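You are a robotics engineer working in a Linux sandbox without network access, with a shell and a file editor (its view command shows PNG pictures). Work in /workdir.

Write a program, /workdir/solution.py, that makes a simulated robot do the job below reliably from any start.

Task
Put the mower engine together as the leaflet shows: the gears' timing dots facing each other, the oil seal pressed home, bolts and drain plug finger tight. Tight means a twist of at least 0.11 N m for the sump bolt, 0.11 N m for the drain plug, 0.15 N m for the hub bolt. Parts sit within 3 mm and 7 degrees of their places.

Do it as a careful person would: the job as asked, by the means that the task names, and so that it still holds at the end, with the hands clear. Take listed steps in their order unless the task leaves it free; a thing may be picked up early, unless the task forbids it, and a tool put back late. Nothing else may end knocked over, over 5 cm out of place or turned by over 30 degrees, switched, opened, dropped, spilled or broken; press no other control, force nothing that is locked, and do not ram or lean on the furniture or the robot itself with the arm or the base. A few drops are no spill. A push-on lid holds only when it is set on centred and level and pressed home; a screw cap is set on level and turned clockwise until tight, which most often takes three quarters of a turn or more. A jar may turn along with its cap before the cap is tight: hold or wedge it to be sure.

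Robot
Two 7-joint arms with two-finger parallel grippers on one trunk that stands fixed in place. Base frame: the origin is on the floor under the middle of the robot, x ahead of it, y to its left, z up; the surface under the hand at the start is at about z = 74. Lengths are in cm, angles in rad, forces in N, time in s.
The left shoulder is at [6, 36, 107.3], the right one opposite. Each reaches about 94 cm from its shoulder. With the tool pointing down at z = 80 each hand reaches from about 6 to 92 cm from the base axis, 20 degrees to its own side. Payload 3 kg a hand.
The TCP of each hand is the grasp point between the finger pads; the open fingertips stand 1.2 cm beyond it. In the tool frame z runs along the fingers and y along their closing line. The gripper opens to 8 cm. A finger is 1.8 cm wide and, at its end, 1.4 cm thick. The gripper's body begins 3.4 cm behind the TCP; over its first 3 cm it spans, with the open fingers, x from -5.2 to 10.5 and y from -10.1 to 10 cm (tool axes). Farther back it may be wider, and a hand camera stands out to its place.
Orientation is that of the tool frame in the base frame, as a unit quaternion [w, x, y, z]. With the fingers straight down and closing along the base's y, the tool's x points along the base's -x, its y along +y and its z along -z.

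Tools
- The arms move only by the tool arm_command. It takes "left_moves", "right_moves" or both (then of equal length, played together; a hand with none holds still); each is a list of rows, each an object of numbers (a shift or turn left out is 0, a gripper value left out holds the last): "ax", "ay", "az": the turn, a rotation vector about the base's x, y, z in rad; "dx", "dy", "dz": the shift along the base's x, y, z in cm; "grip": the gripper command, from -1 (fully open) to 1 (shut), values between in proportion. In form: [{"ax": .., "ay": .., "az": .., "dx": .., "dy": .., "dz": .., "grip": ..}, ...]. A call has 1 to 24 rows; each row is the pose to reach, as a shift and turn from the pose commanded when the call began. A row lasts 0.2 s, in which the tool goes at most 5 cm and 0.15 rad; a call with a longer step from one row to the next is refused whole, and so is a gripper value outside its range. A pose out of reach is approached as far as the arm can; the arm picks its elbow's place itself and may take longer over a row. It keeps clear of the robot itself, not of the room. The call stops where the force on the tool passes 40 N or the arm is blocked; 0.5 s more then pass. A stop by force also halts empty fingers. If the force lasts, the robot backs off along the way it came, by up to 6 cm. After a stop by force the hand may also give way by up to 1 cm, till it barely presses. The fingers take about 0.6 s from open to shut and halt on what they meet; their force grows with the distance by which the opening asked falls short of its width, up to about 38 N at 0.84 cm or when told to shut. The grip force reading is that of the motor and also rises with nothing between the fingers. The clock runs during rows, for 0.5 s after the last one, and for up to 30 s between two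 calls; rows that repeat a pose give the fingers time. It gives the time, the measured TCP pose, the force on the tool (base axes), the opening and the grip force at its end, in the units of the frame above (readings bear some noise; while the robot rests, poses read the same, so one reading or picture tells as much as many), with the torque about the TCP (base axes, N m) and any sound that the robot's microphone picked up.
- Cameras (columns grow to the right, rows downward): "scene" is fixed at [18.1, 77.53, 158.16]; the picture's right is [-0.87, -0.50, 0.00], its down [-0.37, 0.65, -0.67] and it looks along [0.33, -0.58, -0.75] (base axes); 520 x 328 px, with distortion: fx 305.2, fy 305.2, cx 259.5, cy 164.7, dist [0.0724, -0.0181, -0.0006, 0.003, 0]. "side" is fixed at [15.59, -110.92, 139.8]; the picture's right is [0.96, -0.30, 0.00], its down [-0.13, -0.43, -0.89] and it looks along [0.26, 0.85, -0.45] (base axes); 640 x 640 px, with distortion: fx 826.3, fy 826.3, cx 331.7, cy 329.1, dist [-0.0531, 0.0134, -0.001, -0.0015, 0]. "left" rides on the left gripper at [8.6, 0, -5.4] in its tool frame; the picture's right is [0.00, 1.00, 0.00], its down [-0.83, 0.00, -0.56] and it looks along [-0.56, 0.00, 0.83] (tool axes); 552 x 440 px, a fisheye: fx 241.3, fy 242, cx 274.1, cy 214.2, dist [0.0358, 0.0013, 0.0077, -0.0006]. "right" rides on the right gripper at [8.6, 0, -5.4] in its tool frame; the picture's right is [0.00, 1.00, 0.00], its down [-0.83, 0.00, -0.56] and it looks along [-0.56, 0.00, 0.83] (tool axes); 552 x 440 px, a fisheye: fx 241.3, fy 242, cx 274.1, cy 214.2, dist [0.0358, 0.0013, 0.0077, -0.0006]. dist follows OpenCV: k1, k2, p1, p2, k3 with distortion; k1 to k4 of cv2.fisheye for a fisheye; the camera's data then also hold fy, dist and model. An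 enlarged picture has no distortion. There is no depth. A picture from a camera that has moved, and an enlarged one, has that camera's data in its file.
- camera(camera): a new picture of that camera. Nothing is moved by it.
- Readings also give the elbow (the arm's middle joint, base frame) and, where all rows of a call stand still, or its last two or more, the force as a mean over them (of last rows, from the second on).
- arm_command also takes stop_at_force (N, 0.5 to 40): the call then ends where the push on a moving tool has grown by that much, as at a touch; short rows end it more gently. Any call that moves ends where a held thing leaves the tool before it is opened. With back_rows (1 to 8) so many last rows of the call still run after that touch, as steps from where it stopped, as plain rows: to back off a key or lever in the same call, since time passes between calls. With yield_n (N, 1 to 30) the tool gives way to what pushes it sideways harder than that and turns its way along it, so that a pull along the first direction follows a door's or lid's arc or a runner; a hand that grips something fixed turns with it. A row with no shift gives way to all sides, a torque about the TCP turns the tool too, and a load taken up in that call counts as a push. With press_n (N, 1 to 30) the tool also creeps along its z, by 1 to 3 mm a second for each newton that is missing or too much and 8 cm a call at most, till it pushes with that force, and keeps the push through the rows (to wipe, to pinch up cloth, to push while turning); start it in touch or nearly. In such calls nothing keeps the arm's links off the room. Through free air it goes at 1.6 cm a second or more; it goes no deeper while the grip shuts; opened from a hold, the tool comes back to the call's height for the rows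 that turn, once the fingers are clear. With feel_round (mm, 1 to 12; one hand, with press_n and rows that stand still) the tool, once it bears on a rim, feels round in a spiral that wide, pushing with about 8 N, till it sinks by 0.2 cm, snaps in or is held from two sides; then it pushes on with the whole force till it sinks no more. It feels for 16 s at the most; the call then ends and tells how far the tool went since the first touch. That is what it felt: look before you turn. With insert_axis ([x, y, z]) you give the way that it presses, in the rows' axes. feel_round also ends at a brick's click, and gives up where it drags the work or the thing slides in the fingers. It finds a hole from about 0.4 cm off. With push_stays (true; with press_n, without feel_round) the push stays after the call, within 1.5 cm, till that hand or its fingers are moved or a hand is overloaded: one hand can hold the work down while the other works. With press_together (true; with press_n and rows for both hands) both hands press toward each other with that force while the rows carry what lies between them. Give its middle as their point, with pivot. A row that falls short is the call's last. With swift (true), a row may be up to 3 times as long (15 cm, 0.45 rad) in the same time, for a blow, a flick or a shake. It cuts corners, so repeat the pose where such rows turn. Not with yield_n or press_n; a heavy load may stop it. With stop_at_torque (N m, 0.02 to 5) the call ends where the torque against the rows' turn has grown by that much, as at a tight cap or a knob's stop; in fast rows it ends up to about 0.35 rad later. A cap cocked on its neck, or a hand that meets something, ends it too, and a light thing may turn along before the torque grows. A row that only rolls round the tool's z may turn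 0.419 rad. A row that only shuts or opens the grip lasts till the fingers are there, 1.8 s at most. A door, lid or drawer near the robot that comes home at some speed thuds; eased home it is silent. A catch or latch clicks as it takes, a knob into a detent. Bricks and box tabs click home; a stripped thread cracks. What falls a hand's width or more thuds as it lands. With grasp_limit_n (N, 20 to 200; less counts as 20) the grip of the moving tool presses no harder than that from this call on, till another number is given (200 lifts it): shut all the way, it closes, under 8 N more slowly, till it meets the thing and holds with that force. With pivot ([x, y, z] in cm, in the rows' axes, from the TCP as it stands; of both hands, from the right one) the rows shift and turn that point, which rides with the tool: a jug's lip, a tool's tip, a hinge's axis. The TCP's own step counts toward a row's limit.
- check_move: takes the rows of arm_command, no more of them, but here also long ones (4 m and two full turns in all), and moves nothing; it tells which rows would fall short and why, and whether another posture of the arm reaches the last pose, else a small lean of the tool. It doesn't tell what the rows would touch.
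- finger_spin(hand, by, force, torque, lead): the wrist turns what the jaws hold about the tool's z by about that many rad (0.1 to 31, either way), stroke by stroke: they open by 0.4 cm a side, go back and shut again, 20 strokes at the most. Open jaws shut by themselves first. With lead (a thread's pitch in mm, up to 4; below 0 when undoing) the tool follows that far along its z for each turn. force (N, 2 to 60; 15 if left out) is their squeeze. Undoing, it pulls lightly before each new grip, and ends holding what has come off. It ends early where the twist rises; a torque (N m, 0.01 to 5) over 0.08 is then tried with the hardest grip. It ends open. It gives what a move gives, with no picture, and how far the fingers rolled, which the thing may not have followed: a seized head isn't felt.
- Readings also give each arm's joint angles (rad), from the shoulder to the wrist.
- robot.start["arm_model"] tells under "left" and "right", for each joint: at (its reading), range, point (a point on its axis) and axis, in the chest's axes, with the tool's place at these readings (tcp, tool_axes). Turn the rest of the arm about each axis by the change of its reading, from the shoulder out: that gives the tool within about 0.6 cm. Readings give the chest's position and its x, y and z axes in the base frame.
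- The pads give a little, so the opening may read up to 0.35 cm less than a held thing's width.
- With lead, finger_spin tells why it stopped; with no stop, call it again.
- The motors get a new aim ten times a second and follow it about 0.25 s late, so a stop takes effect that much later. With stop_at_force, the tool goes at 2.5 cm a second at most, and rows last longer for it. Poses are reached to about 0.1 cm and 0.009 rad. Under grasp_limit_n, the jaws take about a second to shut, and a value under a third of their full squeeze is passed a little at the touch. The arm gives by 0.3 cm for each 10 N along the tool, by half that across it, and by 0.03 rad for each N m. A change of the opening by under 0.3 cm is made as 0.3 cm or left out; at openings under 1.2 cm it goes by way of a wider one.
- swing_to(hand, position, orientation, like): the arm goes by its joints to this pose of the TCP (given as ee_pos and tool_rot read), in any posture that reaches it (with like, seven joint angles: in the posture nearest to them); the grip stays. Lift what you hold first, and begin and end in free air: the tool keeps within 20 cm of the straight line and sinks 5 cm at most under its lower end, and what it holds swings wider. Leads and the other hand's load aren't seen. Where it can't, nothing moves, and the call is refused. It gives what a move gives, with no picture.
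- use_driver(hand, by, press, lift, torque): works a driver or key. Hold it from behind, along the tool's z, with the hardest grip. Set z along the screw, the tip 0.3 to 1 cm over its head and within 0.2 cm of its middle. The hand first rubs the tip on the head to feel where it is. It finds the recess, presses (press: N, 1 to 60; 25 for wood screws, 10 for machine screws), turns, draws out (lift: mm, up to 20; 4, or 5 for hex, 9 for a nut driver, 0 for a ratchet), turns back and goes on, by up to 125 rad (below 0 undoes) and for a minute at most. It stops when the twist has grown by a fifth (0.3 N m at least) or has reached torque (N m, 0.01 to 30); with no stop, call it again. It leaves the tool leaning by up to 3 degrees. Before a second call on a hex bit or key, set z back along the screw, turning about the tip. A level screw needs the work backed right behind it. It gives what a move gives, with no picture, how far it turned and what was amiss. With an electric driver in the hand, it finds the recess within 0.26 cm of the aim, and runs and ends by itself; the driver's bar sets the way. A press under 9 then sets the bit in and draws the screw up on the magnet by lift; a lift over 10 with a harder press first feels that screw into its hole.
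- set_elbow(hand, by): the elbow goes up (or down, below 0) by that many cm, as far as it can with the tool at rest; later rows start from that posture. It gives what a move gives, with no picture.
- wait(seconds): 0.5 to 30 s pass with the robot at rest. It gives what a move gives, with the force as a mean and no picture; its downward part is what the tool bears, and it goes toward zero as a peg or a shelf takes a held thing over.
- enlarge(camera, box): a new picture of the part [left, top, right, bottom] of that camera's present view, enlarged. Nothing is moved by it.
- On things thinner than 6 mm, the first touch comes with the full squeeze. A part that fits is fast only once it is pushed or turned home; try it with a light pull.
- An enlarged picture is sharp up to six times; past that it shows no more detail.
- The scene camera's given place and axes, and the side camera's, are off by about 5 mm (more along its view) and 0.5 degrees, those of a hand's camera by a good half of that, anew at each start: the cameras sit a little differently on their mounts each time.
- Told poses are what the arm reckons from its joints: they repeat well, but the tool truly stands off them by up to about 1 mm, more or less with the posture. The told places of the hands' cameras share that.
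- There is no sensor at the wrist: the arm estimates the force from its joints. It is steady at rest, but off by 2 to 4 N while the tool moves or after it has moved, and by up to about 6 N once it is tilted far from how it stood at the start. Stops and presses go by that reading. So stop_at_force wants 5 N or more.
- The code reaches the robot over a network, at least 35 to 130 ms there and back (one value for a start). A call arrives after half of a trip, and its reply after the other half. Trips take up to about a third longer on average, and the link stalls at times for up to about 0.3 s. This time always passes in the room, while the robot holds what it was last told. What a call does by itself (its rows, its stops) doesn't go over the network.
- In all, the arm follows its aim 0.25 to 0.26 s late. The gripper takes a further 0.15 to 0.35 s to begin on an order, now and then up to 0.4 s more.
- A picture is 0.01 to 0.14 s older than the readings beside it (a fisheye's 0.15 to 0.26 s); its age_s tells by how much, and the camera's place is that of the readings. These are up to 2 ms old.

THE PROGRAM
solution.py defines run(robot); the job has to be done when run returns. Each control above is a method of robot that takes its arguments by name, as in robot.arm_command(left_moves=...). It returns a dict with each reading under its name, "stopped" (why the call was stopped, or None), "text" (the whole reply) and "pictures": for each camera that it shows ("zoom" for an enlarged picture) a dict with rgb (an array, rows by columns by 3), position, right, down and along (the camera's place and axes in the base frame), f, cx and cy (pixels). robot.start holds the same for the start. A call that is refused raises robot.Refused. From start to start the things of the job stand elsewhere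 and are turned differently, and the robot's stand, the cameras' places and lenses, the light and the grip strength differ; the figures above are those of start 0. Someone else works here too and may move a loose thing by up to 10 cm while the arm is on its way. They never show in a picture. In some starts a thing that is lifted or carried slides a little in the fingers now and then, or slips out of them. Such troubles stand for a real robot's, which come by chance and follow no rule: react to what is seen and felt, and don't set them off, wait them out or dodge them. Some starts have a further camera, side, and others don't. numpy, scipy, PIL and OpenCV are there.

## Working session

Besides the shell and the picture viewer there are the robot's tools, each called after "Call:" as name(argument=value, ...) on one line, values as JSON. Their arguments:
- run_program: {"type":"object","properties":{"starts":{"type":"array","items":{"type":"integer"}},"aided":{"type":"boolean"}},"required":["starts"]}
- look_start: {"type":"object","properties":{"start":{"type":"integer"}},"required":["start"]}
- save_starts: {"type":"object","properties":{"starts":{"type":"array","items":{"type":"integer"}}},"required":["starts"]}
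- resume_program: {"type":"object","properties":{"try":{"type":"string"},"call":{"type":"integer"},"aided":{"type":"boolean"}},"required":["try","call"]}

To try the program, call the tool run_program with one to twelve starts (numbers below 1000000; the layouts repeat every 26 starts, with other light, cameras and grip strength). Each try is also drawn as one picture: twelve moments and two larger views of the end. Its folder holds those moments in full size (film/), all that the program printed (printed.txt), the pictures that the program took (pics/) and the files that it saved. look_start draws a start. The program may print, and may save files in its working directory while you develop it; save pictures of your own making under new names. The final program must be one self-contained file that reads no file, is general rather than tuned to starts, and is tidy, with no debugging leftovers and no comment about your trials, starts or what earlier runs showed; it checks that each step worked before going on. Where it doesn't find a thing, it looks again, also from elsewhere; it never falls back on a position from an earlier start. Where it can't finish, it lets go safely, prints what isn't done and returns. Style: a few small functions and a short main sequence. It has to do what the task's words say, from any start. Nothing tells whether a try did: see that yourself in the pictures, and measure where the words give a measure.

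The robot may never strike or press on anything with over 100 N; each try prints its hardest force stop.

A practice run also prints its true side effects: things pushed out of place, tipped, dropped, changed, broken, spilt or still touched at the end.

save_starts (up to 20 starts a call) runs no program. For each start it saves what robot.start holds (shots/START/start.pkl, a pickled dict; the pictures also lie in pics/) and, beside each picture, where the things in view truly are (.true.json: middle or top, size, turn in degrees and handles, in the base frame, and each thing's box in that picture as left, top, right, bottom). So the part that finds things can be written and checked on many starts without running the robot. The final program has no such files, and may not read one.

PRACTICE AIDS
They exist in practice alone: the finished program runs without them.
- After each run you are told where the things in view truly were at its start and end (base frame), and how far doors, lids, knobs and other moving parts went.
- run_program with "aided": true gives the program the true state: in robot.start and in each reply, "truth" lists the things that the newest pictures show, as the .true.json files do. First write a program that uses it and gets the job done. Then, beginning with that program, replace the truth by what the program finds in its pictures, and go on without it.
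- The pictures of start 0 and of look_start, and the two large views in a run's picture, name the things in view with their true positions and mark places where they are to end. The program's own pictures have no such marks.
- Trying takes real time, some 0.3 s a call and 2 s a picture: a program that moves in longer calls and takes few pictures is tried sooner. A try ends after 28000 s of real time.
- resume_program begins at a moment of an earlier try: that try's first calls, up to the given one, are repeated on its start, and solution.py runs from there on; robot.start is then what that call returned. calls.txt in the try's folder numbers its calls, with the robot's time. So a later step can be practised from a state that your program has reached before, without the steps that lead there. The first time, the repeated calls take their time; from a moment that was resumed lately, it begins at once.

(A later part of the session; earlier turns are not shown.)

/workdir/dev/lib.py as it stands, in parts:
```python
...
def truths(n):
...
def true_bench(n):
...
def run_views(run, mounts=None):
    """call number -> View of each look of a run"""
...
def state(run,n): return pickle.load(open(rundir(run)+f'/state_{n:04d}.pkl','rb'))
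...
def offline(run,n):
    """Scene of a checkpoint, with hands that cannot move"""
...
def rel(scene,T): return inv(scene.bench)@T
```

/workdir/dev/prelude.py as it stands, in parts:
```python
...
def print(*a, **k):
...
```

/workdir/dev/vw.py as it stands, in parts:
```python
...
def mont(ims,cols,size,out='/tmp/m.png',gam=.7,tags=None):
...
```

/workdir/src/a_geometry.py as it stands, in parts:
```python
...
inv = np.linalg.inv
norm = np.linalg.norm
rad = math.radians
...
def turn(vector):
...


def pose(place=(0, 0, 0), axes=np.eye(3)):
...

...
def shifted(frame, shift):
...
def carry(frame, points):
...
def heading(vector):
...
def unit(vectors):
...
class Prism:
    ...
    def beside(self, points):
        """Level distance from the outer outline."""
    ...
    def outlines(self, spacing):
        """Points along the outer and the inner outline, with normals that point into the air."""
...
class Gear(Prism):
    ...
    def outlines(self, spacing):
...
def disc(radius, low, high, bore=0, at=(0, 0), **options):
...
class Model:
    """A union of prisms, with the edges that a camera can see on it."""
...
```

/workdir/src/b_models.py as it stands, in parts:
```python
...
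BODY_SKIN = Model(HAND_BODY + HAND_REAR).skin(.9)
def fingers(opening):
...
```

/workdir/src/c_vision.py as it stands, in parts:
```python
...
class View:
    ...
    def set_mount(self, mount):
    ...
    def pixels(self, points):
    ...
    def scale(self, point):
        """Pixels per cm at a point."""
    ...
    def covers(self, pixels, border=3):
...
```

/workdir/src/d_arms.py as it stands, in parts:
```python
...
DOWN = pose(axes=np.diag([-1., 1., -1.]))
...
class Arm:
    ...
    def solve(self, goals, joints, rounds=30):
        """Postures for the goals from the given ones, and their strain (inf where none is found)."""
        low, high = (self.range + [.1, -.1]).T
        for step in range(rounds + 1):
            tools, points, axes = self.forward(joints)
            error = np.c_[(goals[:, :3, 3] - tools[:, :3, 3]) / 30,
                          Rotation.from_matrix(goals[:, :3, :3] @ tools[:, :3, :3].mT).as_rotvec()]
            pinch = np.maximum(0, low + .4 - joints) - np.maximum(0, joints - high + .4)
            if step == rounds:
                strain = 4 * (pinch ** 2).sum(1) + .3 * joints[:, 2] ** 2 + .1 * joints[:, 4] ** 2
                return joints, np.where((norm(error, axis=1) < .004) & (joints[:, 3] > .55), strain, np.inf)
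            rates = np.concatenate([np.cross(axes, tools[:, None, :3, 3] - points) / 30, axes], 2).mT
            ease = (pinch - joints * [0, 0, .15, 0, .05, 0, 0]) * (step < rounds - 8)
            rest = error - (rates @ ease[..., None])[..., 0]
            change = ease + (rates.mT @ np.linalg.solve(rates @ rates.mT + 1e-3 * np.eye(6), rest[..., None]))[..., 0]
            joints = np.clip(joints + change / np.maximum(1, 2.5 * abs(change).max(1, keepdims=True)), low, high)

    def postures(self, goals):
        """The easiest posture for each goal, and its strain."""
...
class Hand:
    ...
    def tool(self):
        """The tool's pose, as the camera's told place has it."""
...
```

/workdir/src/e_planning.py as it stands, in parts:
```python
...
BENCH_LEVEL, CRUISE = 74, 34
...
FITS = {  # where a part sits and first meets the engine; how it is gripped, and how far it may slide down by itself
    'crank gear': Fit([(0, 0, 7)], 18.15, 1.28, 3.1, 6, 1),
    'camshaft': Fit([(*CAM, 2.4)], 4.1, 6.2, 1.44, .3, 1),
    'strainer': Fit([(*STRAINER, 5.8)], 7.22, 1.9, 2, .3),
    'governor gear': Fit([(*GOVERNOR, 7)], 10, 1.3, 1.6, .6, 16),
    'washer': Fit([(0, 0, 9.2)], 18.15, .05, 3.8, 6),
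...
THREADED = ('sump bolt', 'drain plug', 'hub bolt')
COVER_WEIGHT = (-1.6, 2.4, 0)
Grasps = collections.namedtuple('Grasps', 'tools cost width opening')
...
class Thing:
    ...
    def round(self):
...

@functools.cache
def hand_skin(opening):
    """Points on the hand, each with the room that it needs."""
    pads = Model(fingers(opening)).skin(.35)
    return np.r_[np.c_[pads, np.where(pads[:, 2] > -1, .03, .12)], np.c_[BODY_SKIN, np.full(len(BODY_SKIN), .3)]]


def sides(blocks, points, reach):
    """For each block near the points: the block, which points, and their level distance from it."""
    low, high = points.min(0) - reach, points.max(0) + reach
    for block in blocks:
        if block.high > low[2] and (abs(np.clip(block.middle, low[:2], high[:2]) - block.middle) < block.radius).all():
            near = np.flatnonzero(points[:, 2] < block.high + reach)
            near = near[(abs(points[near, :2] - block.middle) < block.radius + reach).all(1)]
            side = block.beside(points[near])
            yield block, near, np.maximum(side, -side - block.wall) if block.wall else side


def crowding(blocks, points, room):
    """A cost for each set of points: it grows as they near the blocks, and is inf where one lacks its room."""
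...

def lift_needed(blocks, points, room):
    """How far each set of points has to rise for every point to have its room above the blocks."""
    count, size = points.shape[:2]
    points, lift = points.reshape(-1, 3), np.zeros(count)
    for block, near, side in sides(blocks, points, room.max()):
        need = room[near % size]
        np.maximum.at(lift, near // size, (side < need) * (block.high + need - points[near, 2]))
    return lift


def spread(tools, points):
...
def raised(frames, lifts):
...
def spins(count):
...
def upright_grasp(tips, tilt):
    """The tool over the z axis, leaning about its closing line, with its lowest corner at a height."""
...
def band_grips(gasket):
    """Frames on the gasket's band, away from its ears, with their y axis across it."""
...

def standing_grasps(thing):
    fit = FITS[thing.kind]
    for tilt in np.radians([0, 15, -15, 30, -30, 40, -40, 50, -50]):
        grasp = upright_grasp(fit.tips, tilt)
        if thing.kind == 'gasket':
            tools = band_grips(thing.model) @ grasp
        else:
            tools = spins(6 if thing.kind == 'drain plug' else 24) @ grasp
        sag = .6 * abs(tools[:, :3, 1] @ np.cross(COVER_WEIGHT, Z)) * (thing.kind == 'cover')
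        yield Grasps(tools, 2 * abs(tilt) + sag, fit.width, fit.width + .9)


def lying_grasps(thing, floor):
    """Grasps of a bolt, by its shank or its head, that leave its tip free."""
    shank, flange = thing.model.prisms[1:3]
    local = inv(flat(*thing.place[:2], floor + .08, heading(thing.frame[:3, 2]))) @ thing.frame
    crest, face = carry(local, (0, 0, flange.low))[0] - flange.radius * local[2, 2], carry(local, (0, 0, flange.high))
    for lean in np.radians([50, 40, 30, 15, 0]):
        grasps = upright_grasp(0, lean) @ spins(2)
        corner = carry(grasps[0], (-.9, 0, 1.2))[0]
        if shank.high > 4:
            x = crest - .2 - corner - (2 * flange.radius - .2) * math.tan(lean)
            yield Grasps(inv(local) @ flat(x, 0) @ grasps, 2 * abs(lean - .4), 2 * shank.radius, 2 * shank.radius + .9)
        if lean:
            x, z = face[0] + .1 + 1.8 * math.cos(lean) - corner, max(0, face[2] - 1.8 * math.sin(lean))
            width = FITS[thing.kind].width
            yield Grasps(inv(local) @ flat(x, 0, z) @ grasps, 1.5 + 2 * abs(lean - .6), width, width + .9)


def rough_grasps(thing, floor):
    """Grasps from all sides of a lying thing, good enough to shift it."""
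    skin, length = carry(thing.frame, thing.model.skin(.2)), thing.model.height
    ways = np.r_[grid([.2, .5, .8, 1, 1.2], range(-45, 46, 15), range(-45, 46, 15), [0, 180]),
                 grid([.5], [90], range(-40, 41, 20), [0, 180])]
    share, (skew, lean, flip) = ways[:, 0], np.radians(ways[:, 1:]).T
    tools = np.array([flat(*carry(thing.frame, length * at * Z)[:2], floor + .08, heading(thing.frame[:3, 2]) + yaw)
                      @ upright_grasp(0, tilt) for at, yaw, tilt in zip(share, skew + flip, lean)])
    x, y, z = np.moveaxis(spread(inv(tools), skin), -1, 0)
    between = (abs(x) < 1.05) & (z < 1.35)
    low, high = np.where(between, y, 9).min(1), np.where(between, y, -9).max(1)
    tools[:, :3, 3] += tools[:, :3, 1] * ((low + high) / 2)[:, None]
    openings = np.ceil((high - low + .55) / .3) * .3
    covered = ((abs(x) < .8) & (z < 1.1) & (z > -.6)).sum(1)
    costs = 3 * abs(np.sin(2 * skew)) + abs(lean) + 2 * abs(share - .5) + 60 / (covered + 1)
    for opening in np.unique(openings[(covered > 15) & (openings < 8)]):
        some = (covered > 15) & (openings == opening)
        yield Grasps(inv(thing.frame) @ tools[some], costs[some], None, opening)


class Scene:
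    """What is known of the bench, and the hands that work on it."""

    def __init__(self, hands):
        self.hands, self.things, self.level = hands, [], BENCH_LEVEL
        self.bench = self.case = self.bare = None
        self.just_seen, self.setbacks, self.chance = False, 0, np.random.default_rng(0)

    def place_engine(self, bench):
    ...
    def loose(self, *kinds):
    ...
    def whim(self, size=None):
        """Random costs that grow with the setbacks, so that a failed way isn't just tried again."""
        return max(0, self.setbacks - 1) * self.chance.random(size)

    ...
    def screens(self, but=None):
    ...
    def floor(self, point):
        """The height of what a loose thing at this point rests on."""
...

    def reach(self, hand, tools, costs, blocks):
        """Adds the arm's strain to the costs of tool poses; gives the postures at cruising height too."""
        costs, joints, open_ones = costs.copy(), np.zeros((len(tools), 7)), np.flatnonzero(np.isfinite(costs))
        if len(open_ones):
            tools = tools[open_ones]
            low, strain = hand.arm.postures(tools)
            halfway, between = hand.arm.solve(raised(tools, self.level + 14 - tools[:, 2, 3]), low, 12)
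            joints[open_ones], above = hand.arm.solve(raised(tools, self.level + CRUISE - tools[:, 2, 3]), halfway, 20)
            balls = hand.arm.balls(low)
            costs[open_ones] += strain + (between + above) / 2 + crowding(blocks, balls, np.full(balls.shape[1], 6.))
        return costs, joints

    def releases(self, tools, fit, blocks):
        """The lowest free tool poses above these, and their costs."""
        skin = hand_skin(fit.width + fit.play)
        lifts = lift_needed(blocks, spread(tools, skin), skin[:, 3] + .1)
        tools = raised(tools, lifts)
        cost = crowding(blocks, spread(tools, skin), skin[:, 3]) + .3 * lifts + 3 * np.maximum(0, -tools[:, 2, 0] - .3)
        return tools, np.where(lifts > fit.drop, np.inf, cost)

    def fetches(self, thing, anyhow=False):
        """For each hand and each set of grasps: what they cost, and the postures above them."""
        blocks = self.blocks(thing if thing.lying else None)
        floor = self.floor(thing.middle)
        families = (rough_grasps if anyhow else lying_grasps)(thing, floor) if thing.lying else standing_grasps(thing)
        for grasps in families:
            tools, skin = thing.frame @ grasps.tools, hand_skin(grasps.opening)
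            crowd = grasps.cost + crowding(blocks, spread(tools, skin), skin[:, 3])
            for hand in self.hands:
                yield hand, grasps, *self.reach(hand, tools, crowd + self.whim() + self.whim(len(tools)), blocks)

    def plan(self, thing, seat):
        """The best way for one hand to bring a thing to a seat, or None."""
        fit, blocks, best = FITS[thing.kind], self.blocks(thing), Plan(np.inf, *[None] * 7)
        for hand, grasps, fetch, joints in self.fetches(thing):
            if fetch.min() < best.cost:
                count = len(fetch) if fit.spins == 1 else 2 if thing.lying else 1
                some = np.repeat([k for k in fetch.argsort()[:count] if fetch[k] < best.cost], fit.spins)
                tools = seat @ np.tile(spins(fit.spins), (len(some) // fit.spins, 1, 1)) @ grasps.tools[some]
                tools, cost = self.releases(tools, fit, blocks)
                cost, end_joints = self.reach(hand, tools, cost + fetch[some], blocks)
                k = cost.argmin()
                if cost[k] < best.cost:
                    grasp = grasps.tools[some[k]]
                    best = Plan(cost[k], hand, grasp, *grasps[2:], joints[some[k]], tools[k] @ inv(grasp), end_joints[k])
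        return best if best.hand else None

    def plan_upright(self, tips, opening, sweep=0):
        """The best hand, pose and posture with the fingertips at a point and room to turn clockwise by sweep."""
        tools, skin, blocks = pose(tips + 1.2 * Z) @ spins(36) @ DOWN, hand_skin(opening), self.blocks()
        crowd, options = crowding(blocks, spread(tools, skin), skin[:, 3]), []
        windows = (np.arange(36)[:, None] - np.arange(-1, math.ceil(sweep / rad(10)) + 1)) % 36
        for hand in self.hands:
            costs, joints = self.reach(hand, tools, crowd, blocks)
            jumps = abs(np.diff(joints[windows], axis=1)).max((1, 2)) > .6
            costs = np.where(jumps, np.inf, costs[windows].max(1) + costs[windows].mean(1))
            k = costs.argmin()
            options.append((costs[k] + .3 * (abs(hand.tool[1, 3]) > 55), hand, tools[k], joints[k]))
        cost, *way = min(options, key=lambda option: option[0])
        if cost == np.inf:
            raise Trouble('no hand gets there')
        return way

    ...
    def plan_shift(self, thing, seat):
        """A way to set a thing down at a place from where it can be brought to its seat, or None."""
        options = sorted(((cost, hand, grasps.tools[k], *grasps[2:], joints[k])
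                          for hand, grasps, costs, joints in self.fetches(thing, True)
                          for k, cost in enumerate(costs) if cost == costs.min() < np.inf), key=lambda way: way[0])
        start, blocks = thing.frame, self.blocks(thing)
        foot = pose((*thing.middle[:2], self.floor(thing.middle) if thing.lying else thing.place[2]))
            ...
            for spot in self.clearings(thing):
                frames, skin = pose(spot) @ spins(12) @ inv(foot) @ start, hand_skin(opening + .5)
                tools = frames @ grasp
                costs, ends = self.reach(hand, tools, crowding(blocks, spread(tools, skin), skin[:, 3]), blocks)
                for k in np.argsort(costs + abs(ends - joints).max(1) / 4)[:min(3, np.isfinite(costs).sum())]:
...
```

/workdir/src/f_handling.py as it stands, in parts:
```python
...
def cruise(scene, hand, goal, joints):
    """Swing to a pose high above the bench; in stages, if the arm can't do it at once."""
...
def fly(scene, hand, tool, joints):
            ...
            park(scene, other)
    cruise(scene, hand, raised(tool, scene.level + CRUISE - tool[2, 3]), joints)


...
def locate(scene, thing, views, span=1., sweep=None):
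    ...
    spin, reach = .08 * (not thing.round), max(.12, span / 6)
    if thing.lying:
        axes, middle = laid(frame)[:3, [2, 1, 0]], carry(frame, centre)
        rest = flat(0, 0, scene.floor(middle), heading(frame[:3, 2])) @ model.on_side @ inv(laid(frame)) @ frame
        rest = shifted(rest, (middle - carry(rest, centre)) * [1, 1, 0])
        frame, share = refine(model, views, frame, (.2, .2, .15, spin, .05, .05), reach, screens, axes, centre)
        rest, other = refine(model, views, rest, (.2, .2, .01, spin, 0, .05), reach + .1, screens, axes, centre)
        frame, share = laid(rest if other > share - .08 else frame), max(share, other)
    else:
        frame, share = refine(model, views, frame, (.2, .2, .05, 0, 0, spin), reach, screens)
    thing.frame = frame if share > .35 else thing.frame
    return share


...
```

```bash
cd /workdir && dev/lg 038_start9 466 557 . 170 | grep -v "swing\|fit_.*case\|approach\|TRUTH" | cut -c1-165 | awk '/insert|gauge|push|GAUGE/{p=1} /install/{p=0} p' | head -70; dev/lg 038_start5 305 310 "reach" 400 | cut -c100-
```

```text
 479 t848 arm_c r 12x[0.0,0.0,0.0] {'press_n': 30,'yield_n': 2,'insert_axis': [0,0,-1]} -> [-1.01,11.14,9.28] side -60 tilt 0.3 F[-1.8,-0.3,29.6] o0.9 g27.5
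 480 t850 arm_c r 5x[0.0,0.0,0.0] {'press_n': 2,'yield_n': 2,'insert_axis': [0,0,-1]} -> [-1.01,11.14,9.28] side -60 tilt 0.4 F[1.3,2.3,3.6] o0.9 g26.9
 481 t851 arm_c r 2x[0.0,0.0,0.0] g1.8 -> [-1.05,11.12,9.28] side -60 tilt 0.6 F[-0.6,1.0,4.3] o1.78 g0.1
 482 t853 arm_c r 8x[-0.04,-0.02,2.5,-0.0,0.01,0.0] -> [-1.07,10.96,11.48] side -60 tilt 0.8 F[-1.2,1.9,-1.2] o1.8 g0.1
>> gauge 482 t853 dowel@[-0.9,11.0,8.0] 1.50
 fit_0484_096_dowel share 0.82 at [-0.965 11.092 7.017] yaw 0.0 moved [-0.007 0.009 -0.041]
GAUGE dowel 0.16 z 6.96
>> push 484 t853 dowel@[-0.9,11.0,8.2] 
 485 t856 arm_c r 10x[0.0,0.0,22.49] -> [-1.1,10.91,34.06] side -60 tilt 0.8 F[-0.6,1.1,-1.6] o1.8 g0.0
 487 t860 arm_c r 7x[0.0,0.0,-18.74] g2.0 -> [-0.87,11.08,15.23] side -130 tilt 0.0 F[-2.2,0.7,-1.9] o2.11 g0.1
 490 t862 arm_c r 2x[0.0,0.0,0.0] g0.0 -> [-0.87,11.08,15.25] side -130 tilt 0.0 F[-2.3,0.7,-1.9] o0.0 g21.4
 491 t867 arm_c r 23x[-0.01,-0.05,-5.03] {'saf': 10} -> [-0.84,11.11,10.59] side -130 tilt 0.0 F[-1.0,-0.7,2.2] o0.0 g21.2 stopped in row 22 (right hand): TOUCH
 492 t868 arm_c r 4x[-0.06,-0.09,-0.38] {'saf': 10} -> [-0.84,11.1,10.58] side -130 tilt 0.3 F[-0.2,1.1,7.5] o0.0 g20.8
 493 t871 arm_c r 10x[0.0,0.0,0.0] {'press_n': 30} -> [-0.81,11.09,10.48] side -130 tilt 0.3 F[-7.7,-10.3,30.6] o0.0 g21.0
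 494 t873 arm_c r 6x[0.0,0.0,0.0] -> [-0.81,11.08,10.48] side -130 tilt 0.3 F[-7.8,-10.3,30.3] o0.0 g20.5
 495 t875 arm_c r 10x[0.0,0.0,0.0] {'press_n': 30} -> [-0.8,11.08,10.48] side -130 tilt 0.3 F[-7.7,-10.3,30.4] o0.0 g21.2
 496 t877 arm_c r 6x[0.0,0.0,-0.3] -> [-0.8,11.08,10.48] side -130 tilt 0.4 F[-8.9,-11.7,33.8] o0.0 g21.3
 497 t880 arm_c r 10x[0.0,0.0,0.0] {'press_n': 30} -> [-0.79,11.08,10.48] side -130 tilt 0.3 F[-7.7,-10.3,30.3] o0.0 g20.9
 498 t881 arm_c r 6x[0.0,0.0,-0.6] -> [-0.74,11.18,10.46] side -130 tilt 0.3 F[-1.0,-1.5,9.1] o0.67 g11.0 stopped in row 5 (right hand): the force on the tool passed
 499 t883 arm_c r 5x[0.0,0.0,0.0] {'press_n': 2} -> [-0.72,11.13,10.49] side -130 tilt 0.4 F[-1.1,0.2,1.1] o0.0 g0.0
 500 t885 arm_c r 10x[0.0,0.0,5.0] -> [-0.76,11.13,15.53] side -130 tilt 0.4 F[0.5,0.0,-2.3] o0.0 g0.2
 501 t887 arm_c r 2x[0.0,0.0,0.0] g6.0 -> [-0.76,11.13,15.52] side -130 tilt 0.4 F[0.4,0.0,-2.3] o5.98 g0.1
>> gauge 501 t887 dowel@[-0.9,11.0,8.2]
 fit_0503_099_dowel share 0.80 at [-0.926 10.993 6.996] yaw 0.0 moved [ 0.016 0.001 -0.04 ]
GAUGE dowel -0.04 z 6.92
CHECKPOINT 504 {'after': ['dowel']}
>> insert 516 t908 dowel@[22.3,-21.7,1.3] right cost 2.2 w1 
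 517 t910 arm_c r 8x[0.0,0.0,5.7] -> [22.22,-21.65,8.63] side -165 tilt 15.0 F[-0.4,2.3,-0.1] o0.9 g26.6
 522 t916 arm_c r 3x[0.0,0.0,-1.08] -> [-1.93,-6.24,14.9] side -105 tilt 15.0 F[-1.9,0.8,1.0] o0.9 g27.2
 523 t918 arm_c r 6x[0.0,0.0,-3.27] {'saf': 10.0} -> [-1.92,-6.24,11.65] side -105 tilt 15.0 F[0.3,-0.8,0.2] o0.9 g27.0
 fit_0524_102_dowel share 0.92 at [-1.908 -6.364 8.872] yaw 60.0 axis [-0.002 -0.001 1. ] moved [ 0.011 -0.066 0.048]
 fit_0524_103_dowel share 0.94 at [-1.896 -6.369 8.867] yaw 60.0 axis [-0.015 0.011 1. ] moved [ 0.023 -0.072 0.043] turned [-0.672 -0.748 -0.002]
 527 t920 arm_c r 3x[-0.02,0.02,-0.4] -> [-1.9,-6.25,11.23] side -105 tilt 15.0 F[-0.4,-1.8,0.1] o0.9 g27.0
 528 t921 arm_c r 9x[0.0,0.0,-1.6] {'saf': 10} -> [-1.99,-6.29,10.76] side -105 tilt 14.9 F[-1.4,-1.9,-0.1] o0.9 g26.7 stopped in row 5 (right hand): TOUCH
 529 t923 arm_c r 7x[0.03,0.06,-1.14] {'saf': 10} -> [-1.91,-6.14,10.42] side -105 tilt 15.1 F[-0.4,-0.2,-0.5] o0.9 g26.9 stopped in row 5 (right hand): TOUCH
 530 t924 arm_c r 6x[-0.05,-0.09,-0.8] {'saf': 10} -> [-1.91,-6.15,10.33] side -105 tilt 15.2 F[-0.9,-0.9,0.0] o0.9 g26.6 stopped in row 5 (right hand): TOUCH
 531 t926 arm_c r 5x[-0.05,-0.08,-0.71,-0.01,0.0,-0.0] {'saf': 10} -> [-1.91,-6.15,10.33] side -105 tilt 15.2 F[-0.9,-0.8,1.3] o0.9 g27.1 stopped in row 4 (right han
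 532 t929 arm_c r 12x[0.0,0.0,0.0] {'press_n': 30,'yield_n': 2,'insert_axis': [0,0,-1]} -> [-1.95,-6.15,9.47] side -105 tilt 15.8 F[-1.0,0.0,-2.0] o0.88 g26.8 stoppe
 533 t930 arm_c r 5x[0.0,0.0,0.0] {'press_n': 2,'yield_n': 2,'insert_axis': [0,0,-1]} -> [-1.96,-6.15,9.47] side -105 tilt 15.9 F[-2.1,-1.1,1.4] o0.88 g27.3
 534 t932 arm_c r 2x[0.0,0.0,0.0] g1.8 -> [-1.91,-6.16,9.48] side -105 tilt 15.9 F[-0.5,-0.5,1.2] o1.76 g0.2
 535 t934 arm_c r 8x[0.05,-0.01,2.51] -> [-1.84,-6.13,11.89] side -105 tilt 15.9 F[-2.5,-0.3,-0.7] o1.78 g0.0
>> gauge 535 t934 dowel@[-1.9,-6.3,8.0] 1.50
 fit_0537_106_dowel share 0.86 at [-1.991 -6.347 7.237] yaw 0.0 moved [ 0.038 0.014 -0.005]
GAUGE dowel 0.40 z 7.20
>> push 537 t934 dowel@[-1.9,-6.3,8.4] 
 538 t937 arm_c r 10x[0.0,0.0,22.13] -> [-1.9,-6.16,34.02] side -105 tilt 15.9 F[-0.6,-1.6,-0.5] o1.78 g0.1
 540 t942 arm_c r 7x[0.0,0.0,-16.95] g2.0 -> [-1.94,-6.28,17.09] side 30 tilt 0.2 F[-1.6,0.6,1.1] o2.09 g0.1
 541 t944 arm_c r 4x[0.0,0.0,-1.55] {'saf': 10.0} -> [-1.94,-6.24,15.55] side 30 tilt 0.2 F[-1.9,-0.4,0.4] o2.09 g0.2
 544 t945 arm_c r 2x[0.0,0.0,0.0] g0.0 -> [-1.94,-6.24,15.56] side 30 tilt 0.2 F[-1.8,-0.4,0.5] o0.0 g21.1
 545 t950 arm_c r 23x[-0.04,-0.1,-5.04] {'saf': 10} -> [-1.97,-6.34,10.81] side 30 tilt 0.2 F[-3.0,-2.9,5.2] o0.0 g21.3
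 546 t953 arm_c r 10x[0.0,0.0,0.0] {'press_n': 30} -> [-1.91,-6.38,10.49] side 30 tilt 0.5 F[-10.1,-9.0,30.6] o0.0 g20.8
 547 t955 arm_c r 6x[0.0,0.0,0.0] -> [-1.91,-6.38,10.49] side 30 tilt 0.5 F[-10.1,-9.0,30.4] o0.0 g21.1
 548 t957 arm_c r 10x[0.0,0.0,0.0] {'press_n': 30} -> [-1.91,-6.38,10.49] side 30 tilt 0.5 F[-9.5,-8.6,28.6] o0.0 g20.9
 549 t959 arm_c r 6x[0.0,0.0,-0.3] -> [-1.91,-6.38,10.49] side 30 tilt 0.5 F[-11.6,-10.2,34.5] o0.0 g21.2
 550 t962 arm_c r 10x[0.0,0.0,0.0] {'press_n': 30} -> [-1.91,-6.38,10.49] side 30 tilt 0.5 F[-10.0,-9.0,30.5] o0.0 g21.3
 551 t963 arm_c r 6x[0.0,0.0,-0.6] -> [-1.77,-6.34,10.52] side 30 tilt 0.6 F[-0.1,0.5,0.1] o0.0 g0.1 stopped in row 4 (right hand): the force on the tool passed its 
 552 t964 arm_c r 5x[0.0,0.0,0.0] {'press_n': 2} -> [-1.78,-6.34,10.5] side 30 tilt 0.6 F[-1.1,0.0,2.3] o0.0 g0.0
 553 t967 arm_c r 10x[0.0,0.0,5.0] -> [-1.83,-6.37,15.4] side 30 tilt 0.6 F[-1.8,0.0,-0.6] o0.0 g0.1
 554 t969 arm_c r 2x[0.0,0.0,0.0] g6.0 -> [-1.83,-6.36,15.4] side 30 tilt 0.6 F[-1.8,0.1,-0.7] o5.98 g0.3
>> gauge 554 t969 dowel@[-1.9,-6.3,8.4]
 fit_0556_109_dowel share 0.81 at [-1.856 -6.279 6.996] yaw 0.0 moved [ 0.013 -0.013 -0.061]
GAUGE dowel -0.26 z 6.93
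CHECKPOINT 557 {'after': ['dowel']}
.02 g0.1 right hand out of reach,approached as far as the arm can: row 6 (row 6: the arm would meet the other arm; short by 1.1 cm and 0.0 rad)
3,0.1,0.0] o8.02 g0.1 right hand out of reach,approached as far as the arm can: row 1 (row 1: the arm would meet the other arm; short by 0.5 cm and 0.0 rad)
```

```bash
cd /workdir && cat > /tmp/g.py <<'EOF'
from lib import *
def diagnose(sc,thing):
    print('==',thing.kind,rel(sc,thing.frame)[:3,3],rel(sc,thing.frame)[:3,2],thing.place)
    blocks=sc.blocks(thing if thing.lying else None)
    fams=rough_grasps(thing,sc.floor(thing.middle)) if thing.lying else standing_grasps(thing)
    for g in fams:
        tools,skin=thing.frame@g.tools,hand_skin(g.opening)
        free=np.isfinite(crowding(blocks,spread(tools,skin),skin[:,3]))
        out=[]
        for h in sc.hands:
            low,st=h.arm.postures(tools); c,j=sc.reach(h,tools,0*g.cost+np.zeros(len(tools)),blocks)
            out.append((np.isfinite(st).sum(),np.isfinite(c).sum(),(np.isfinite(st)&free).sum(),(np.isfinite(c)&free).sum()))
        print(f'  open {g.opening:.1f} n {len(tools)} free {free.sum()}',np.array(out).tolist())
    for t in sc.things:
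        if t is not thing and min(b.beside(thing.middle) for b in t.blocks())<7: print('   near',t.kind,round(min(b.beside(thing.middle) for b in t.blocks()),1),round(max(b.high for b in t.blocks())-sc.level,1))
if __name__=='__main__':
    sc=offline('038_start12',344)
    for t in sc.loose('hub bolt')+[t for t in sc.loose('sump bolt') if abs(rel(sc,t.frame)[0,3]+2)<1]: diagnose(sc,t)
    sc=offline('038_start5',542)
    diagnose(sc,sc.loose('spool')[0])
EOF
cp /tmp/g.py dev/diag.py; dev/r /tmp/g.py
```

```text
== hub bolt [22.716  7.03   0.401] [-0.354 -0.894  0.276] [85.736  9.889 74.425]
  open 1.5 n 10 free 0 [[0, 0, 0, 0], [0, 0, 0, 0]]
  open 1.8 n 2 free 0 [[0, 0, 0, 0], [0, 0, 0, 0]]
  open 2.1 n 10 free 0 [[0, 0, 0, 0], [0, 0, 0, 0]]
  open 2.4 n 4 free 0 [[0, 0, 0, 0], [0, 0, 0, 0]]
  open 2.7 n 68 free 2 [[8, 4, 0, 0], [0, 0, 0, 0]]
  open 3.0 n 256 free 4 [[20, 6, 1, 0], [2, 0, 0, 0]]
  open 3.3 n 76 free 3 [[16, 7, 1, 0], [0, 0, 0, 0]]
  open 3.6 n 24 free 3 [[6, 1, 2, 0], [0, 0, 0, 0]]
  open 3.9 n 40 free 1 [[12, 5, 1, 0], [0, 0, 0, 0]]
  open 4.2 n 10 free 3 [[4, 0, 2, 0], [0, 0, 0, 0]]
   near leaflet 4.9 26.0
== sump bolt [ -1.955 -16.544   0.355] [-0.021  0.993  0.113] [ 61.145 -13.768  74.379]
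  open 1.5 n 26 free 0 [[16, 8, 0, 0], [26, 26, 0, 0]]
  open 1.8 n 32 free 0 [[25, 14, 0, 0], [32, 28, 0, 0]]
  open 2.1 n 34 free 0 [[34, 19, 0, 0], [34, 28, 0, 0]]
  open 2.4 n 182 free 0 [[137, 70, 0, 0], [182, 152, 0, 0]]
  open 2.7 n 52 free 0 [[43, 23, 0, 0], [52, 43, 0, 0]]
  open 3.0 n 40 free 0 [[37, 15, 0, 0], [40, 36, 0, 0]]
  open 3.3 n 44 free 0 [[36, 15, 0, 0], [44, 36, 0, 0]]
  open 3.6 n 12 free 0 [[10, 6, 0, 0], [12, 12, 0, 0]]
  open 3.9 n 8 free 0 [[6, 3, 0, 0], [8, 6, 0, 0]]
  open 4.2 n 16 free 0 [[14, 6, 0, 0], [16, 15, 0, 0]]
  open 4.5 n 4 free 0 [[4, 2, 0, 0], [4, 4, 0, 0]]
  open 6.0 n 10 free 0 [[8, 4, 0, 0], [10, 10, 0, 0]]
   near case 5.6 18.2
   near racks 0.8 4.8
== spool [13.095  2.865 -0.177] [0. 0. 1.] [61.085 20.656 73.881]
  open 2.2 n 24 free 0 [[24, 0, 0, 0], [23, 0, 0, 0]]
  open 2.2 n 24 free 0 [[24, 13, 0, 0], [13, 1, 0, 0]]
  open 2.2 n 24 free 0 [[24, 11, 0, 0], [13, 1, 0, 0]]
  open 2.2 n 24 free 0 [[24, 15, 0, 0], [11, 4, 0, 0]]
  open 2.2 n 24 free 0 [[24, 12, 0, 0], [11, 4, 0, 0]]
  open 2.2 n 24 free 0 [[24, 18, 0, 0], [11, 3, 0, 0]]
  open 2.2 n 24 free 0 [[24, 13, 0, 0], [11, 3, 0, 0]]
  open 2.2 n 24 free 0 [[23, 16, 0, 0], [11, 4, 0, 0]]
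  open 2.2 n 24 free 0 [[22, 13, 0, 0], [11, 3, 0, 0]]
   near case 0.8 18.2
   near hub bolt 3.9 2.2
```

```bash
cd /workdir && cat > /tmp/g.py <<'EOF'
from lib import *
P=[]
for n in range(13):
    b=true_bench(n); T=truths(n)
    lf=[t for t in T if 'leaf' in t['name'] or 'sheet' in t['name'] or 'manual' in t['name']]
    print(n,b[:2,3],[(np.array(t['centre'])[:2]-b[:2,3],t['yaw']) for t in lf][:1])
    for t in T:
        if any(k in t['name'] for k in ('gear','camsh','spool','strainer','dowel','cover','pulley','hub','seal','bolt')): P.append(t['centre'][:2])
P=np.array(P); print(P.min(0),P.max(0)); print(np.percentile(P[:,0],[5,25,50,75,90,97]), np.sort(norm(P,axis=1))[-12:])
print(set(t['name'] for t in T))
sc=offline('038_start5',542); print(sc.hands[0].arm.range, len(hand_skin(2.)), len(BODY_SKIN))
EOF
dev/r /tmp/g.py
```

```text
0 [53.   2.8] []
1 [ 53.  -17.2] []
2 [58.   7.8] []
3 [58.  17.8] []
4 [43.  -7.2] []
5 [48.  17.8] []
6 [68.  -7.2] []
7 [68.  -7.2] []
8 [58.  -2.2] []
9 [58.   7.8] []
10 [ 58.  -22.2] []
11 [53.   2.8] []
12 [63.   2.8] []
[ 28.6 -66.2] [93.9 59.3]
[34.435 45.9   58.45  72.15  79.35  86.728] [ 91.641  92.965  93.1    94.997  95.256  95.301  95.469  97.593  98.508  99.9   104.325 105.205]
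{'sump bolt', 'oil seal', 'drive hub', 'crank gear', 'thrust washer', 'governor gear', 'oil strainer', 'camshaft', 'drive pulley', 'dowel pin', 'sump gasket', 'sump cover', 'governor spool'}
[[-2.862  2.862]
 [-1.728  1.728]
 [-2.862  2.862]
 [ 0.105  3.037]
 [-2.862  2.862]
 [-0.576  3.124]
 [-3.648  2.077]] 3730 2600
```

```bash
cd /workdir && cat > /tmp/g.py <<'EOF'
from lib import *
for n in range(13):
    b=true_bench(n); T=truths(n)
    out=[]
    for t in T:
        c=np.array(t['centre']); d=min(norm(c[:2]-(6,s)) for s in (36,-36))
        if d>76: out.append((t['name'],c[:2].tolist(),round(float(d),1)))
    print(n,out)
sc=offline('038_start5',542); a=sc.hands[0].arm
for tilt in (0,15,30,40,50,60):
    row=[]
    for z in (2,14,22,34):
        r=np.arange(70,100,.5); tools=np.array([pose((6+x,36,74+z),turn(-rad(tilt)*Y))@DOWN for x in r])
        j,s=a.postures(tools); row.append(r[np.isfinite(s)].max() if np.isfinite(s).any() else 0)
    print(tilt,tools[0][:3,2],row)
EOF
dev/r /tmp/g.py; cat dev/svy.py | head -40
```

```text
0 []
1 []
2 [('governor spool', [76.8, 7.2], 76.4)]
3 [('crank gear', [80.4, 20.2], 76.1), ('drive pulley', [86.9, 59.3], 84.2)]
4 []
5 [('camshaft', [80.2, 57.2], 77.2)]
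6 [('crank gear', [93.9, 34.1], 87.9), ('governor spool', [86.5, 40.4], 80.6), ('oil strainer', [82.4, -18.3], 78.4), ('drive pulley', [90.1, 22.9], 85.1)]
7 [('governor spool', [82.4, 2.2], 83.5), ('drive pulley', [91.2, 27.5], 85.6), ('drive hub', [81.3, 8.0], 80.3), ('oil seal', [83.9, -20.5], 79.4), ('sump bolt', [86.3, -27.4], 80.8)]
8 []
9 [('governor gear', [88.4, 55.4], 84.7), ('dowel pin', [80.3, -13.8], 77.5)]
10 [('drive pulley', [83.5, 7.8], 82.5)]
11 [('crank gear', [85.1, 34.0], 79.1)]
12 [('drive pulley', [85.2, 42.7], 79.5), ('drive hub', [91.7, 33.4], 85.7), ('sump bolt', [77.6, -8.3], 76.8)]
0 [ 0.  0. -1.] [np.float64(79.5), np.float64(80.5), np.float64(80.0), np.float64(77.0)]
15 [ 0.259  0.    -0.966] [np.float64(84.0), np.float64(85.5), np.float64(85.0), np.float64(83.0)]
30 [ 0.5    0.    -0.866] [np.float64(87.5), np.float64(89.5), np.float64(89.5), np.float64(88.0)]
40 [ 0.643  0.    -0.766] [np.float64(88.5), np.float64(91.0), np.float64(91.5), np.float64(91.0)]
50 [ 0.766  0.    -0.643] [np.float64(88.5), np.float64(92.0), np.float64(93.0), np.float64(93.0)]
60 [ 0.866  0.    -0.5  ] [np.float64(87.5), np.float64(92.0), np.float64(93.5), np.float64(94.0)]
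"""survey test data: calibrated views + truths"""
from lib import *
NAMES={'crank gear':'crank gear','camshaft':'camshaft','governor gear':'governor gear','governor spool':'spool','oil strainer':'strainer','thrust washer':'washer','dowel pin':'dowel','sump gasket':'gasket','sump cover':'cover','drive pulley':'pulley','drive hub':'hub','oil seal':'seal','sump bolt':'sump bolt','hub bolt':'hub bolt','drain plug':'drain plug'}
def run_truths(run):
    T={}
    with open(rundir(run)+'/truth.pkl','rb') as f:
        while True:
            try:
                for t in pickle.load(f)[1]: T[(t['name'],tuple(t['centre']))]=t
            except EOFError: return list(T.values())
def survey_data(n):
    p=f'/tmp/svy_{survey_run(n)}.pkl'; vs=list(run_views(survey_run(n)).values())
    if not os.path.exists(p):
        B=spot_case(vs[:2])[0]; mounts={}; Ts=[]
        for h in ('left','right'):
            views=[v for v in vs[2:11] if v.hand==h and 'model' not in v.lens and v.tool[2,3]<104]; whole=[v for v in vs[:2] if v.hand==h][0]
            for v in views: v.set_mount(np.zeros(6))
            T=fit_mount(views,B); tool=shifted(whole.tool,whole.told[:3,3]-carry(whole.tool,CAMERA_PLACE))
            for _ in range(5):
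                views[0].mount[:3]-=pad_offset(View(whole.lens,views[0].mount),tool,8.)@whole.told[:3,:3]
                T,sh=refine(CASE,views,T,(.2,.2,.2,0,0,.005,0,0,0,.005,.005,.005),.2)
            mounts[h]=views[0].mount; Ts.append(T); print(n,h,round(sh,2),T[:3,3]-true_bench(n)[:3,3])
        pickle.dump((flat(*np.mean(Ts,0)[:3,3],heading(np.mean(Ts,0)[:3,0])),mounts),open(p,'wb'))
    B,mounts=pickle.load(open(p,'rb'))
    for v in vs: v.set_mount(mounts[v.hand])
    r=type('R',(),{'start':start(n)}); hands=[Hand(r,h,dict(r.start)) for h in ('left','right')]
    sc=Scene(hands); sc.place_engine(B); sc.cal=[v for v in vs[2:11] if 'model' not in v.lens and v.tool[2,3]<104]
    return sc,vs[-8:],run_truths(survey_run(n))
DONE=(0,2,4,5,9,11,12)
```

```bash
cd /workdir && python3 - <<'EOF'
import re
def sub(p,a,b):
    s=open(p).read(); assert s.count(a)==1,(p,a,s.count(a)); open(p,'w').write(s.replace(a,b))
def between(p,a,b,new):
    s=open(p).read(); i=s.index(a); j=s.index(b,i); open(p,'w').write(s[:i]+new+s[j:])
sub('src/d_arms.py',"(joints[:, 3] > .55)","(joints[:, 3] > .35)")
p='src/e_planning.py'
between(p,'def standing_grasps','def lying_grasps','''def standing_grasps(thing, offsets=(0,)):
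    """Grasps of an upright part; the offsets put it off the middle of the pads."""
    fit = FITS[thing.kind]
    for tilt, offset in itertools.product(np.radians([0, 15, -15, 30, -30, 40, -40, 50, -50]), offsets):
        grasp = shifted(upright_grasp(fit.tips, tilt), offset * X)
        if abs(offset) and offset * tilt > 0:
            continue
        if thing.kind == 'gasket':
            tools = band_grips(thing.model) @ grasp
        else:
            tools = (spins(12)[1::2] if thing.kind in THREADED else spins(24)) @ grasp
        sag = .6 * abs(tools[:, :3, 1] @ np.cross(COVER_WEIGHT, Z)) * (thing.kind == 'cover')
        yield Grasps(tools, 2 * abs(tilt) + sag + 2 * abs(offset), fit.width, fit.width + .9 - .6 * abs(offset))


''')
between(p,'def rough_grasps','class Scene','''def rough_grasps(thing, floor, count=2400):
    """Grasps across and along a lying thing from all sides, good enough to shift it."""
    along, skew, lean, roll, offset, lift = np.random.default_rng(0).uniform(-1, 1, (6, count, 1))
    side, length = np.arange(count)[:, None] % 6, thing.model.height
    skew, roll = np.where(side < 2, .15 * skew, .8 * skew * abs(skew)), np.where(side < 2, .15, .45) * roll ** 3
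    yaw = heading(thing.frame[:3, 2]) + skew + math.pi * (side + (side < 2) / 2)
    tools = np.tile(np.eye(4), (count, 1, 1))
    tools[:, :3, :3] = turn(yaw * Z) @ turn(roll * X) @ turn(lean * Y) @ DOWN[:3, :3]
    tools[:, :3, 3] = carry(thing.frame, (.5 + .6 * along) * length * Z) + (tools[:, :3, :3] @ (0, 0, -.6)) + .6 * offset * tools[:, :3, 0]
    tools[:, 2, 3] = floor + .08 + (.5 * lift ** 4)[:, 0] + abs(tools[:, 2, :3]) @ (.9, 2.4, 1.2)
    x, y, z = np.moveaxis(spread(inv(tools), carry(thing.frame, thing.model.skin(.25))), -1, 0)
    between = (abs(x) < 1.05) & (z < 1.35)
    low, high = np.where(between, y, 9).min(1), np.where(between, y, -9).max(1)
    tools[:, :3, 3] += tools[:, :3, 1] * ((low + high) / 2)[:, None]
    openings = np.ceil((high - low + .5) / .3) * .3
    x, y, z = np.moveaxis(spread(inv(tools), carry(thing.frame, np.arange(.05, length, .1)[:, None] * Z)), -1, 0)
    covered = np.minimum(((abs(x) < .85) & (abs(z - .25) < .85)).sum(1), 15)
    costs = (3 * abs(np.sin(2 * skew)) + abs(lean) + 3 * abs(roll) + abs(along) + (side < 2))[:, 0] + 15 / (covered + 1)
    for opening in np.unique(openings[(covered > 4) & (openings < 8)]):
        some = (covered > 4) & (openings == opening)
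        yield Grasps(inv(thing.frame) @ tools[some], costs[some], None, opening)


''')
between(p,'@functools.cache\ndef hand_skin','def sides','''@functools.cache
def hand_skin(opening):
    """Points on the hand, each with the room that it needs."""
    pads = Model(fingers(opening)).skin(.35)
    return np.r_[np.c_[pads, np.where(pads[:, 2] > -1, .03, .12)], np.c_[BODY_SKIN, np.full(len(BODY_SKIN), .3)]]


''')
sub(p,'''def lift_needed(''','''def hand_crowding(blocks, tools, opening):
    """The crowding of the open hand in each pose; a few of its points weed out most poses first."""
    skin, costs = hand_skin(opening), np.zeros(len(tools))
    for points in (skin[::23], skin):
        free = np.isfinite(costs)
        costs[free] = crowding(blocks, spread(tools[free], points), points[:, 3]) if free.any() else 0
    return costs


def lift_needed(''')
between(p,'    def reach(self','    def releases','''    def perch(self, hand, tools):
        """The poses at cruising height above these; far ones are drawn in a little."""
        tools, out = raised(tools, self.level + CRUISE - tools[..., 2, 3]), tools[..., :2, 3] - hand.arm.shoulder[:2]
        tools[..., :2, 3] -= unit(out) * np.clip(norm(out, axis=-1, keepdims=True) - 74, 0, 5)
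        return tools

    def reach(self, hand, tools, costs, blocks):
        """Adds the arm's strain to the costs of tool poses; gives the postures at cruising height too."""
        costs, joints, open_ones = costs.copy(), np.zeros((len(tools), 7)), np.flatnonzero(np.isfinite(costs))
        if len(open_ones):
            tools = tools[open_ones]
            low, strain = hand.arm.postures(tools)
            halfway, between = hand.arm.solve(raised(tools, self.level + 14 - tools[:, 2, 3]), low, 12)
            joints[open_ones], above = hand.arm.solve(self.perch(hand, tools), halfway, 20)
            balls, other_shoulder = hand.arm.balls(low), disc(20, 0, 200, at=hand.arm.shoulder[:2] * (1, -1))
            crowd = crowding([other_shoulder, *blocks], balls, np.full(balls.shape[1], 6.))
            costs[open_ones] += strain + (between + above) / 2 + crowd
        return costs, joints

''')
sub(p,"cost = crowding(blocks, spread(tools, skin), skin[:, 3]) + .3 * lifts + 3 * np.maximum(0, -tools[:, 2, 0] - .3)\n        return tools, np.where(lifts > fit.drop, np.inf, cost)",
"cost = np.where(lifts > fit.drop, np.inf, .3 * lifts + 3 * np.maximum(0, -tools[:, 2, 0] - .3))\n        cost[lifts <= fit.drop] += hand_crowding(blocks, tools[lifts <= fit.drop], fit.width + fit.play)\n        return tools, cost")
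between(p,"        floor = self.floor(thing.middle)\n        families","    def plan(self",'''        if thing.lying:
            families = (rough_grasps if anyhow else lying_grasps)(thing, self.floor(thing.middle))
        else:
            families = standing_grasps(thing, (0, .55, -.55)[:1 + 2 * anyhow])
        for grasps in families:
            tools = thing.frame @ grasps.tools
            crowd = grasps.cost + hand_crowding(blocks, tools, grasps.opening)
            for hand in self.hands:
                yield hand, grasps, *self.reach(hand, tools, crowd + self.whim() + self.whim(len(tools)), blocks)

''')
sub(p,"tools, skin, blocks = pose(tips + 1.2 * Z) @ spins(36) @ DOWN, hand_skin(opening), self.blocks()\n        crowd, options = crowding(blocks, spread(tools, skin), skin[:, 3]), []",
"tools, blocks = pose(tips + 1.2 * Z) @ spins(36) @ DOWN, self.blocks()\n        crowd, options = hand_crowding(blocks, tools, opening), []")
sub(p,"frames, skin = pose(spot) @ spins(12) @ inv(foot) @ start, hand_skin(opening + .5)\n                tools = frames @ grasp\n                costs, ends = self.reach(hand, tools, crowding(blocks, spread(tools, skin), skin[:, 3]), blocks)",
"frames = pose(spot) @ spins(12) @ inv(foot) @ start\n                costs, ends = self.reach(hand, frames @ grasp, hand_crowding(blocks, frames @ grasp, opening + .5), blocks)")
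sub(p,"return max(0, self.setbacks - 1) * self.chance.random(size)","return self.setbacks * self.chance.random(size)")
sub('src/f_handling.py',"cruise(scene, hand, raised(tool, scene.level + CRUISE - tool[2, 3]), joints)","cruise(scene, hand, scene.perch(hand, tool), joints)")
EOF
cat > dev/diag.py <<'EOF'
from lib import *
def best_fetch(sc,thing,anyhow=True):
    return min(((c.min(),h.name,g.opening,(thing.frame@g.tools[c.argmin()])[:3,2].round(2).tolist(),g.tools[c.argmin()][:3,3].round(2).tolist()) for h,g,c,j in sc.fetches(thing,anyhow)),default=(np.inf,))
if __name__=='__main__':
    sc=offline('038_start12',344)
    for t in sc.loose('hub bolt')+[t for t in sc.loose('sump bolt')]: t0=time.time(); print(t.kind,best_fetch(sc,t),time.time()-t0)
    sc=offline('038_start5',542)
    t0=time.time(); print(best_fetch(sc,sc.loose('spool')[0]),time.time()-t0)
EOF
dev/r dev/diag.py
```

```text
hub bolt (np.float64(4.180311045723091), 'left', np.float64(4.2), [0.26, -0.18, -0.95], [-0.83, -0.01, 1.91]) 2.88749098777771
sump bolt (np.float64(2.0463184302566138), 'right', np.float64(1.5), [-0.02, 0.01, -1.0], [-0.7, -0.0, 2.18]) 2.880741596221924
sump bolt (np.float64(1.9794810399309848), 'left', np.float64(2.4), [0.03, -0.01, -1.0], [-0.75, -0.02, 4.46]) 4.487196445465088
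sump bolt (np.float64(2.2649085617801794), 'right', np.float64(1.5), [0.02, 0.02, -1.0], [-1.0, 0.0, 1.53]) 6.452652454376221
sump bolt (np.float64(inf), 'left', np.float64(1.5), [0.02, 0.56, -0.82], [-1.12, 0.05, 1.91]) 1.1812264919281006
(np.float64(inf), 'left', 1.87, [-0.77, 0.0, -0.64], [-0.21, 0.0, 1.91]) 0.27431797981262207
```

```bash
cd /workdir && cat > /tmp/d.py <<'EOF'
from lib import *
def wire(view,blocks_models,c,half,k=4):
    px=view.pixels(c); h=half*view.scale(c)
    M=np.array([[200/h,0,200-200/h*px[0]],[0,200/h,200-200/h*px[1]]]); im=cv2.warpAffine(view.rgb,M,(400,400),flags=cv2.INTER_CUBIC)
    for model,T in blocks_models:
        for p in model.prisms:
            if len(p.circles)==4:
                rim=next(p.outlines(.15))[0]
                for z in (p.low,p.high):
                    for u in view.pixels(carry(T,rim+z*Z))@M[:,:2].T+M[:,2]: cv2.circle(im,(int(u[0]),int(u[1])),0,(255,0,255) if z else (0,255,255),-1)
    return im
ims=[]
for run,n,at,half in (('038_start5',542,(12,3,2),8),('038_start12',344,(-1,-14,1),7)):
    sc=offline(run,n); c=carry(sc.bench,at); vs=[v for k,v in run_views(run).items() if k<130 and v.covers(v.pixels(c),40) and 'model' not in v.lens]
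    for v in vs: v.set_mount(state(run,n)['mounts'][v.hand=='right'])
    vs=sorted(vs,key=lambda v:heading(v.eye-c)); print([(v.call,np.round(v.eye-c).tolist()) for v in vs])
    for i in np.linspace(0,len(vs)-1,5).astype(int): ims.append(wire(vs[i],sc.screens()[:2],c,half))
mont(ims,5,380)
EOF
dev/r /tmp/d.py && echo ok
```

```text
[(25, [-30.0, -1.0, 29.0]), (7, [-30.0, -1.0, 29.0]), (33, [-15.0, -1.0, 34.0]), (15, [-15.0, -1.0, 34.0]), (47, [-26.0, -13.0, 39.0]), (19, [-14.0, -14.0, 30.0]), (37, [-13.0, -14.0, 30.0]), (45, [6.0, -12.0, 39.0]), (87, [1.0, 0.0, 30.0]), (52, [6.0, 16.0, 39.0]), (11, [-13.0, 12.0, 30.0]), (29, [-13.0, 12.0, 30.0]), (49, [-26.0, 16.0, 39.0])]
[(66, [-1.0, -0.0, 32.0]), (44, [19.0, 4.0, 41.0]), (10, [-0.0, 29.0, 31.0]), (28, [-0.0, 29.0, 31.0]), (46, [-13.0, 4.0, 41.0])]
ok
```

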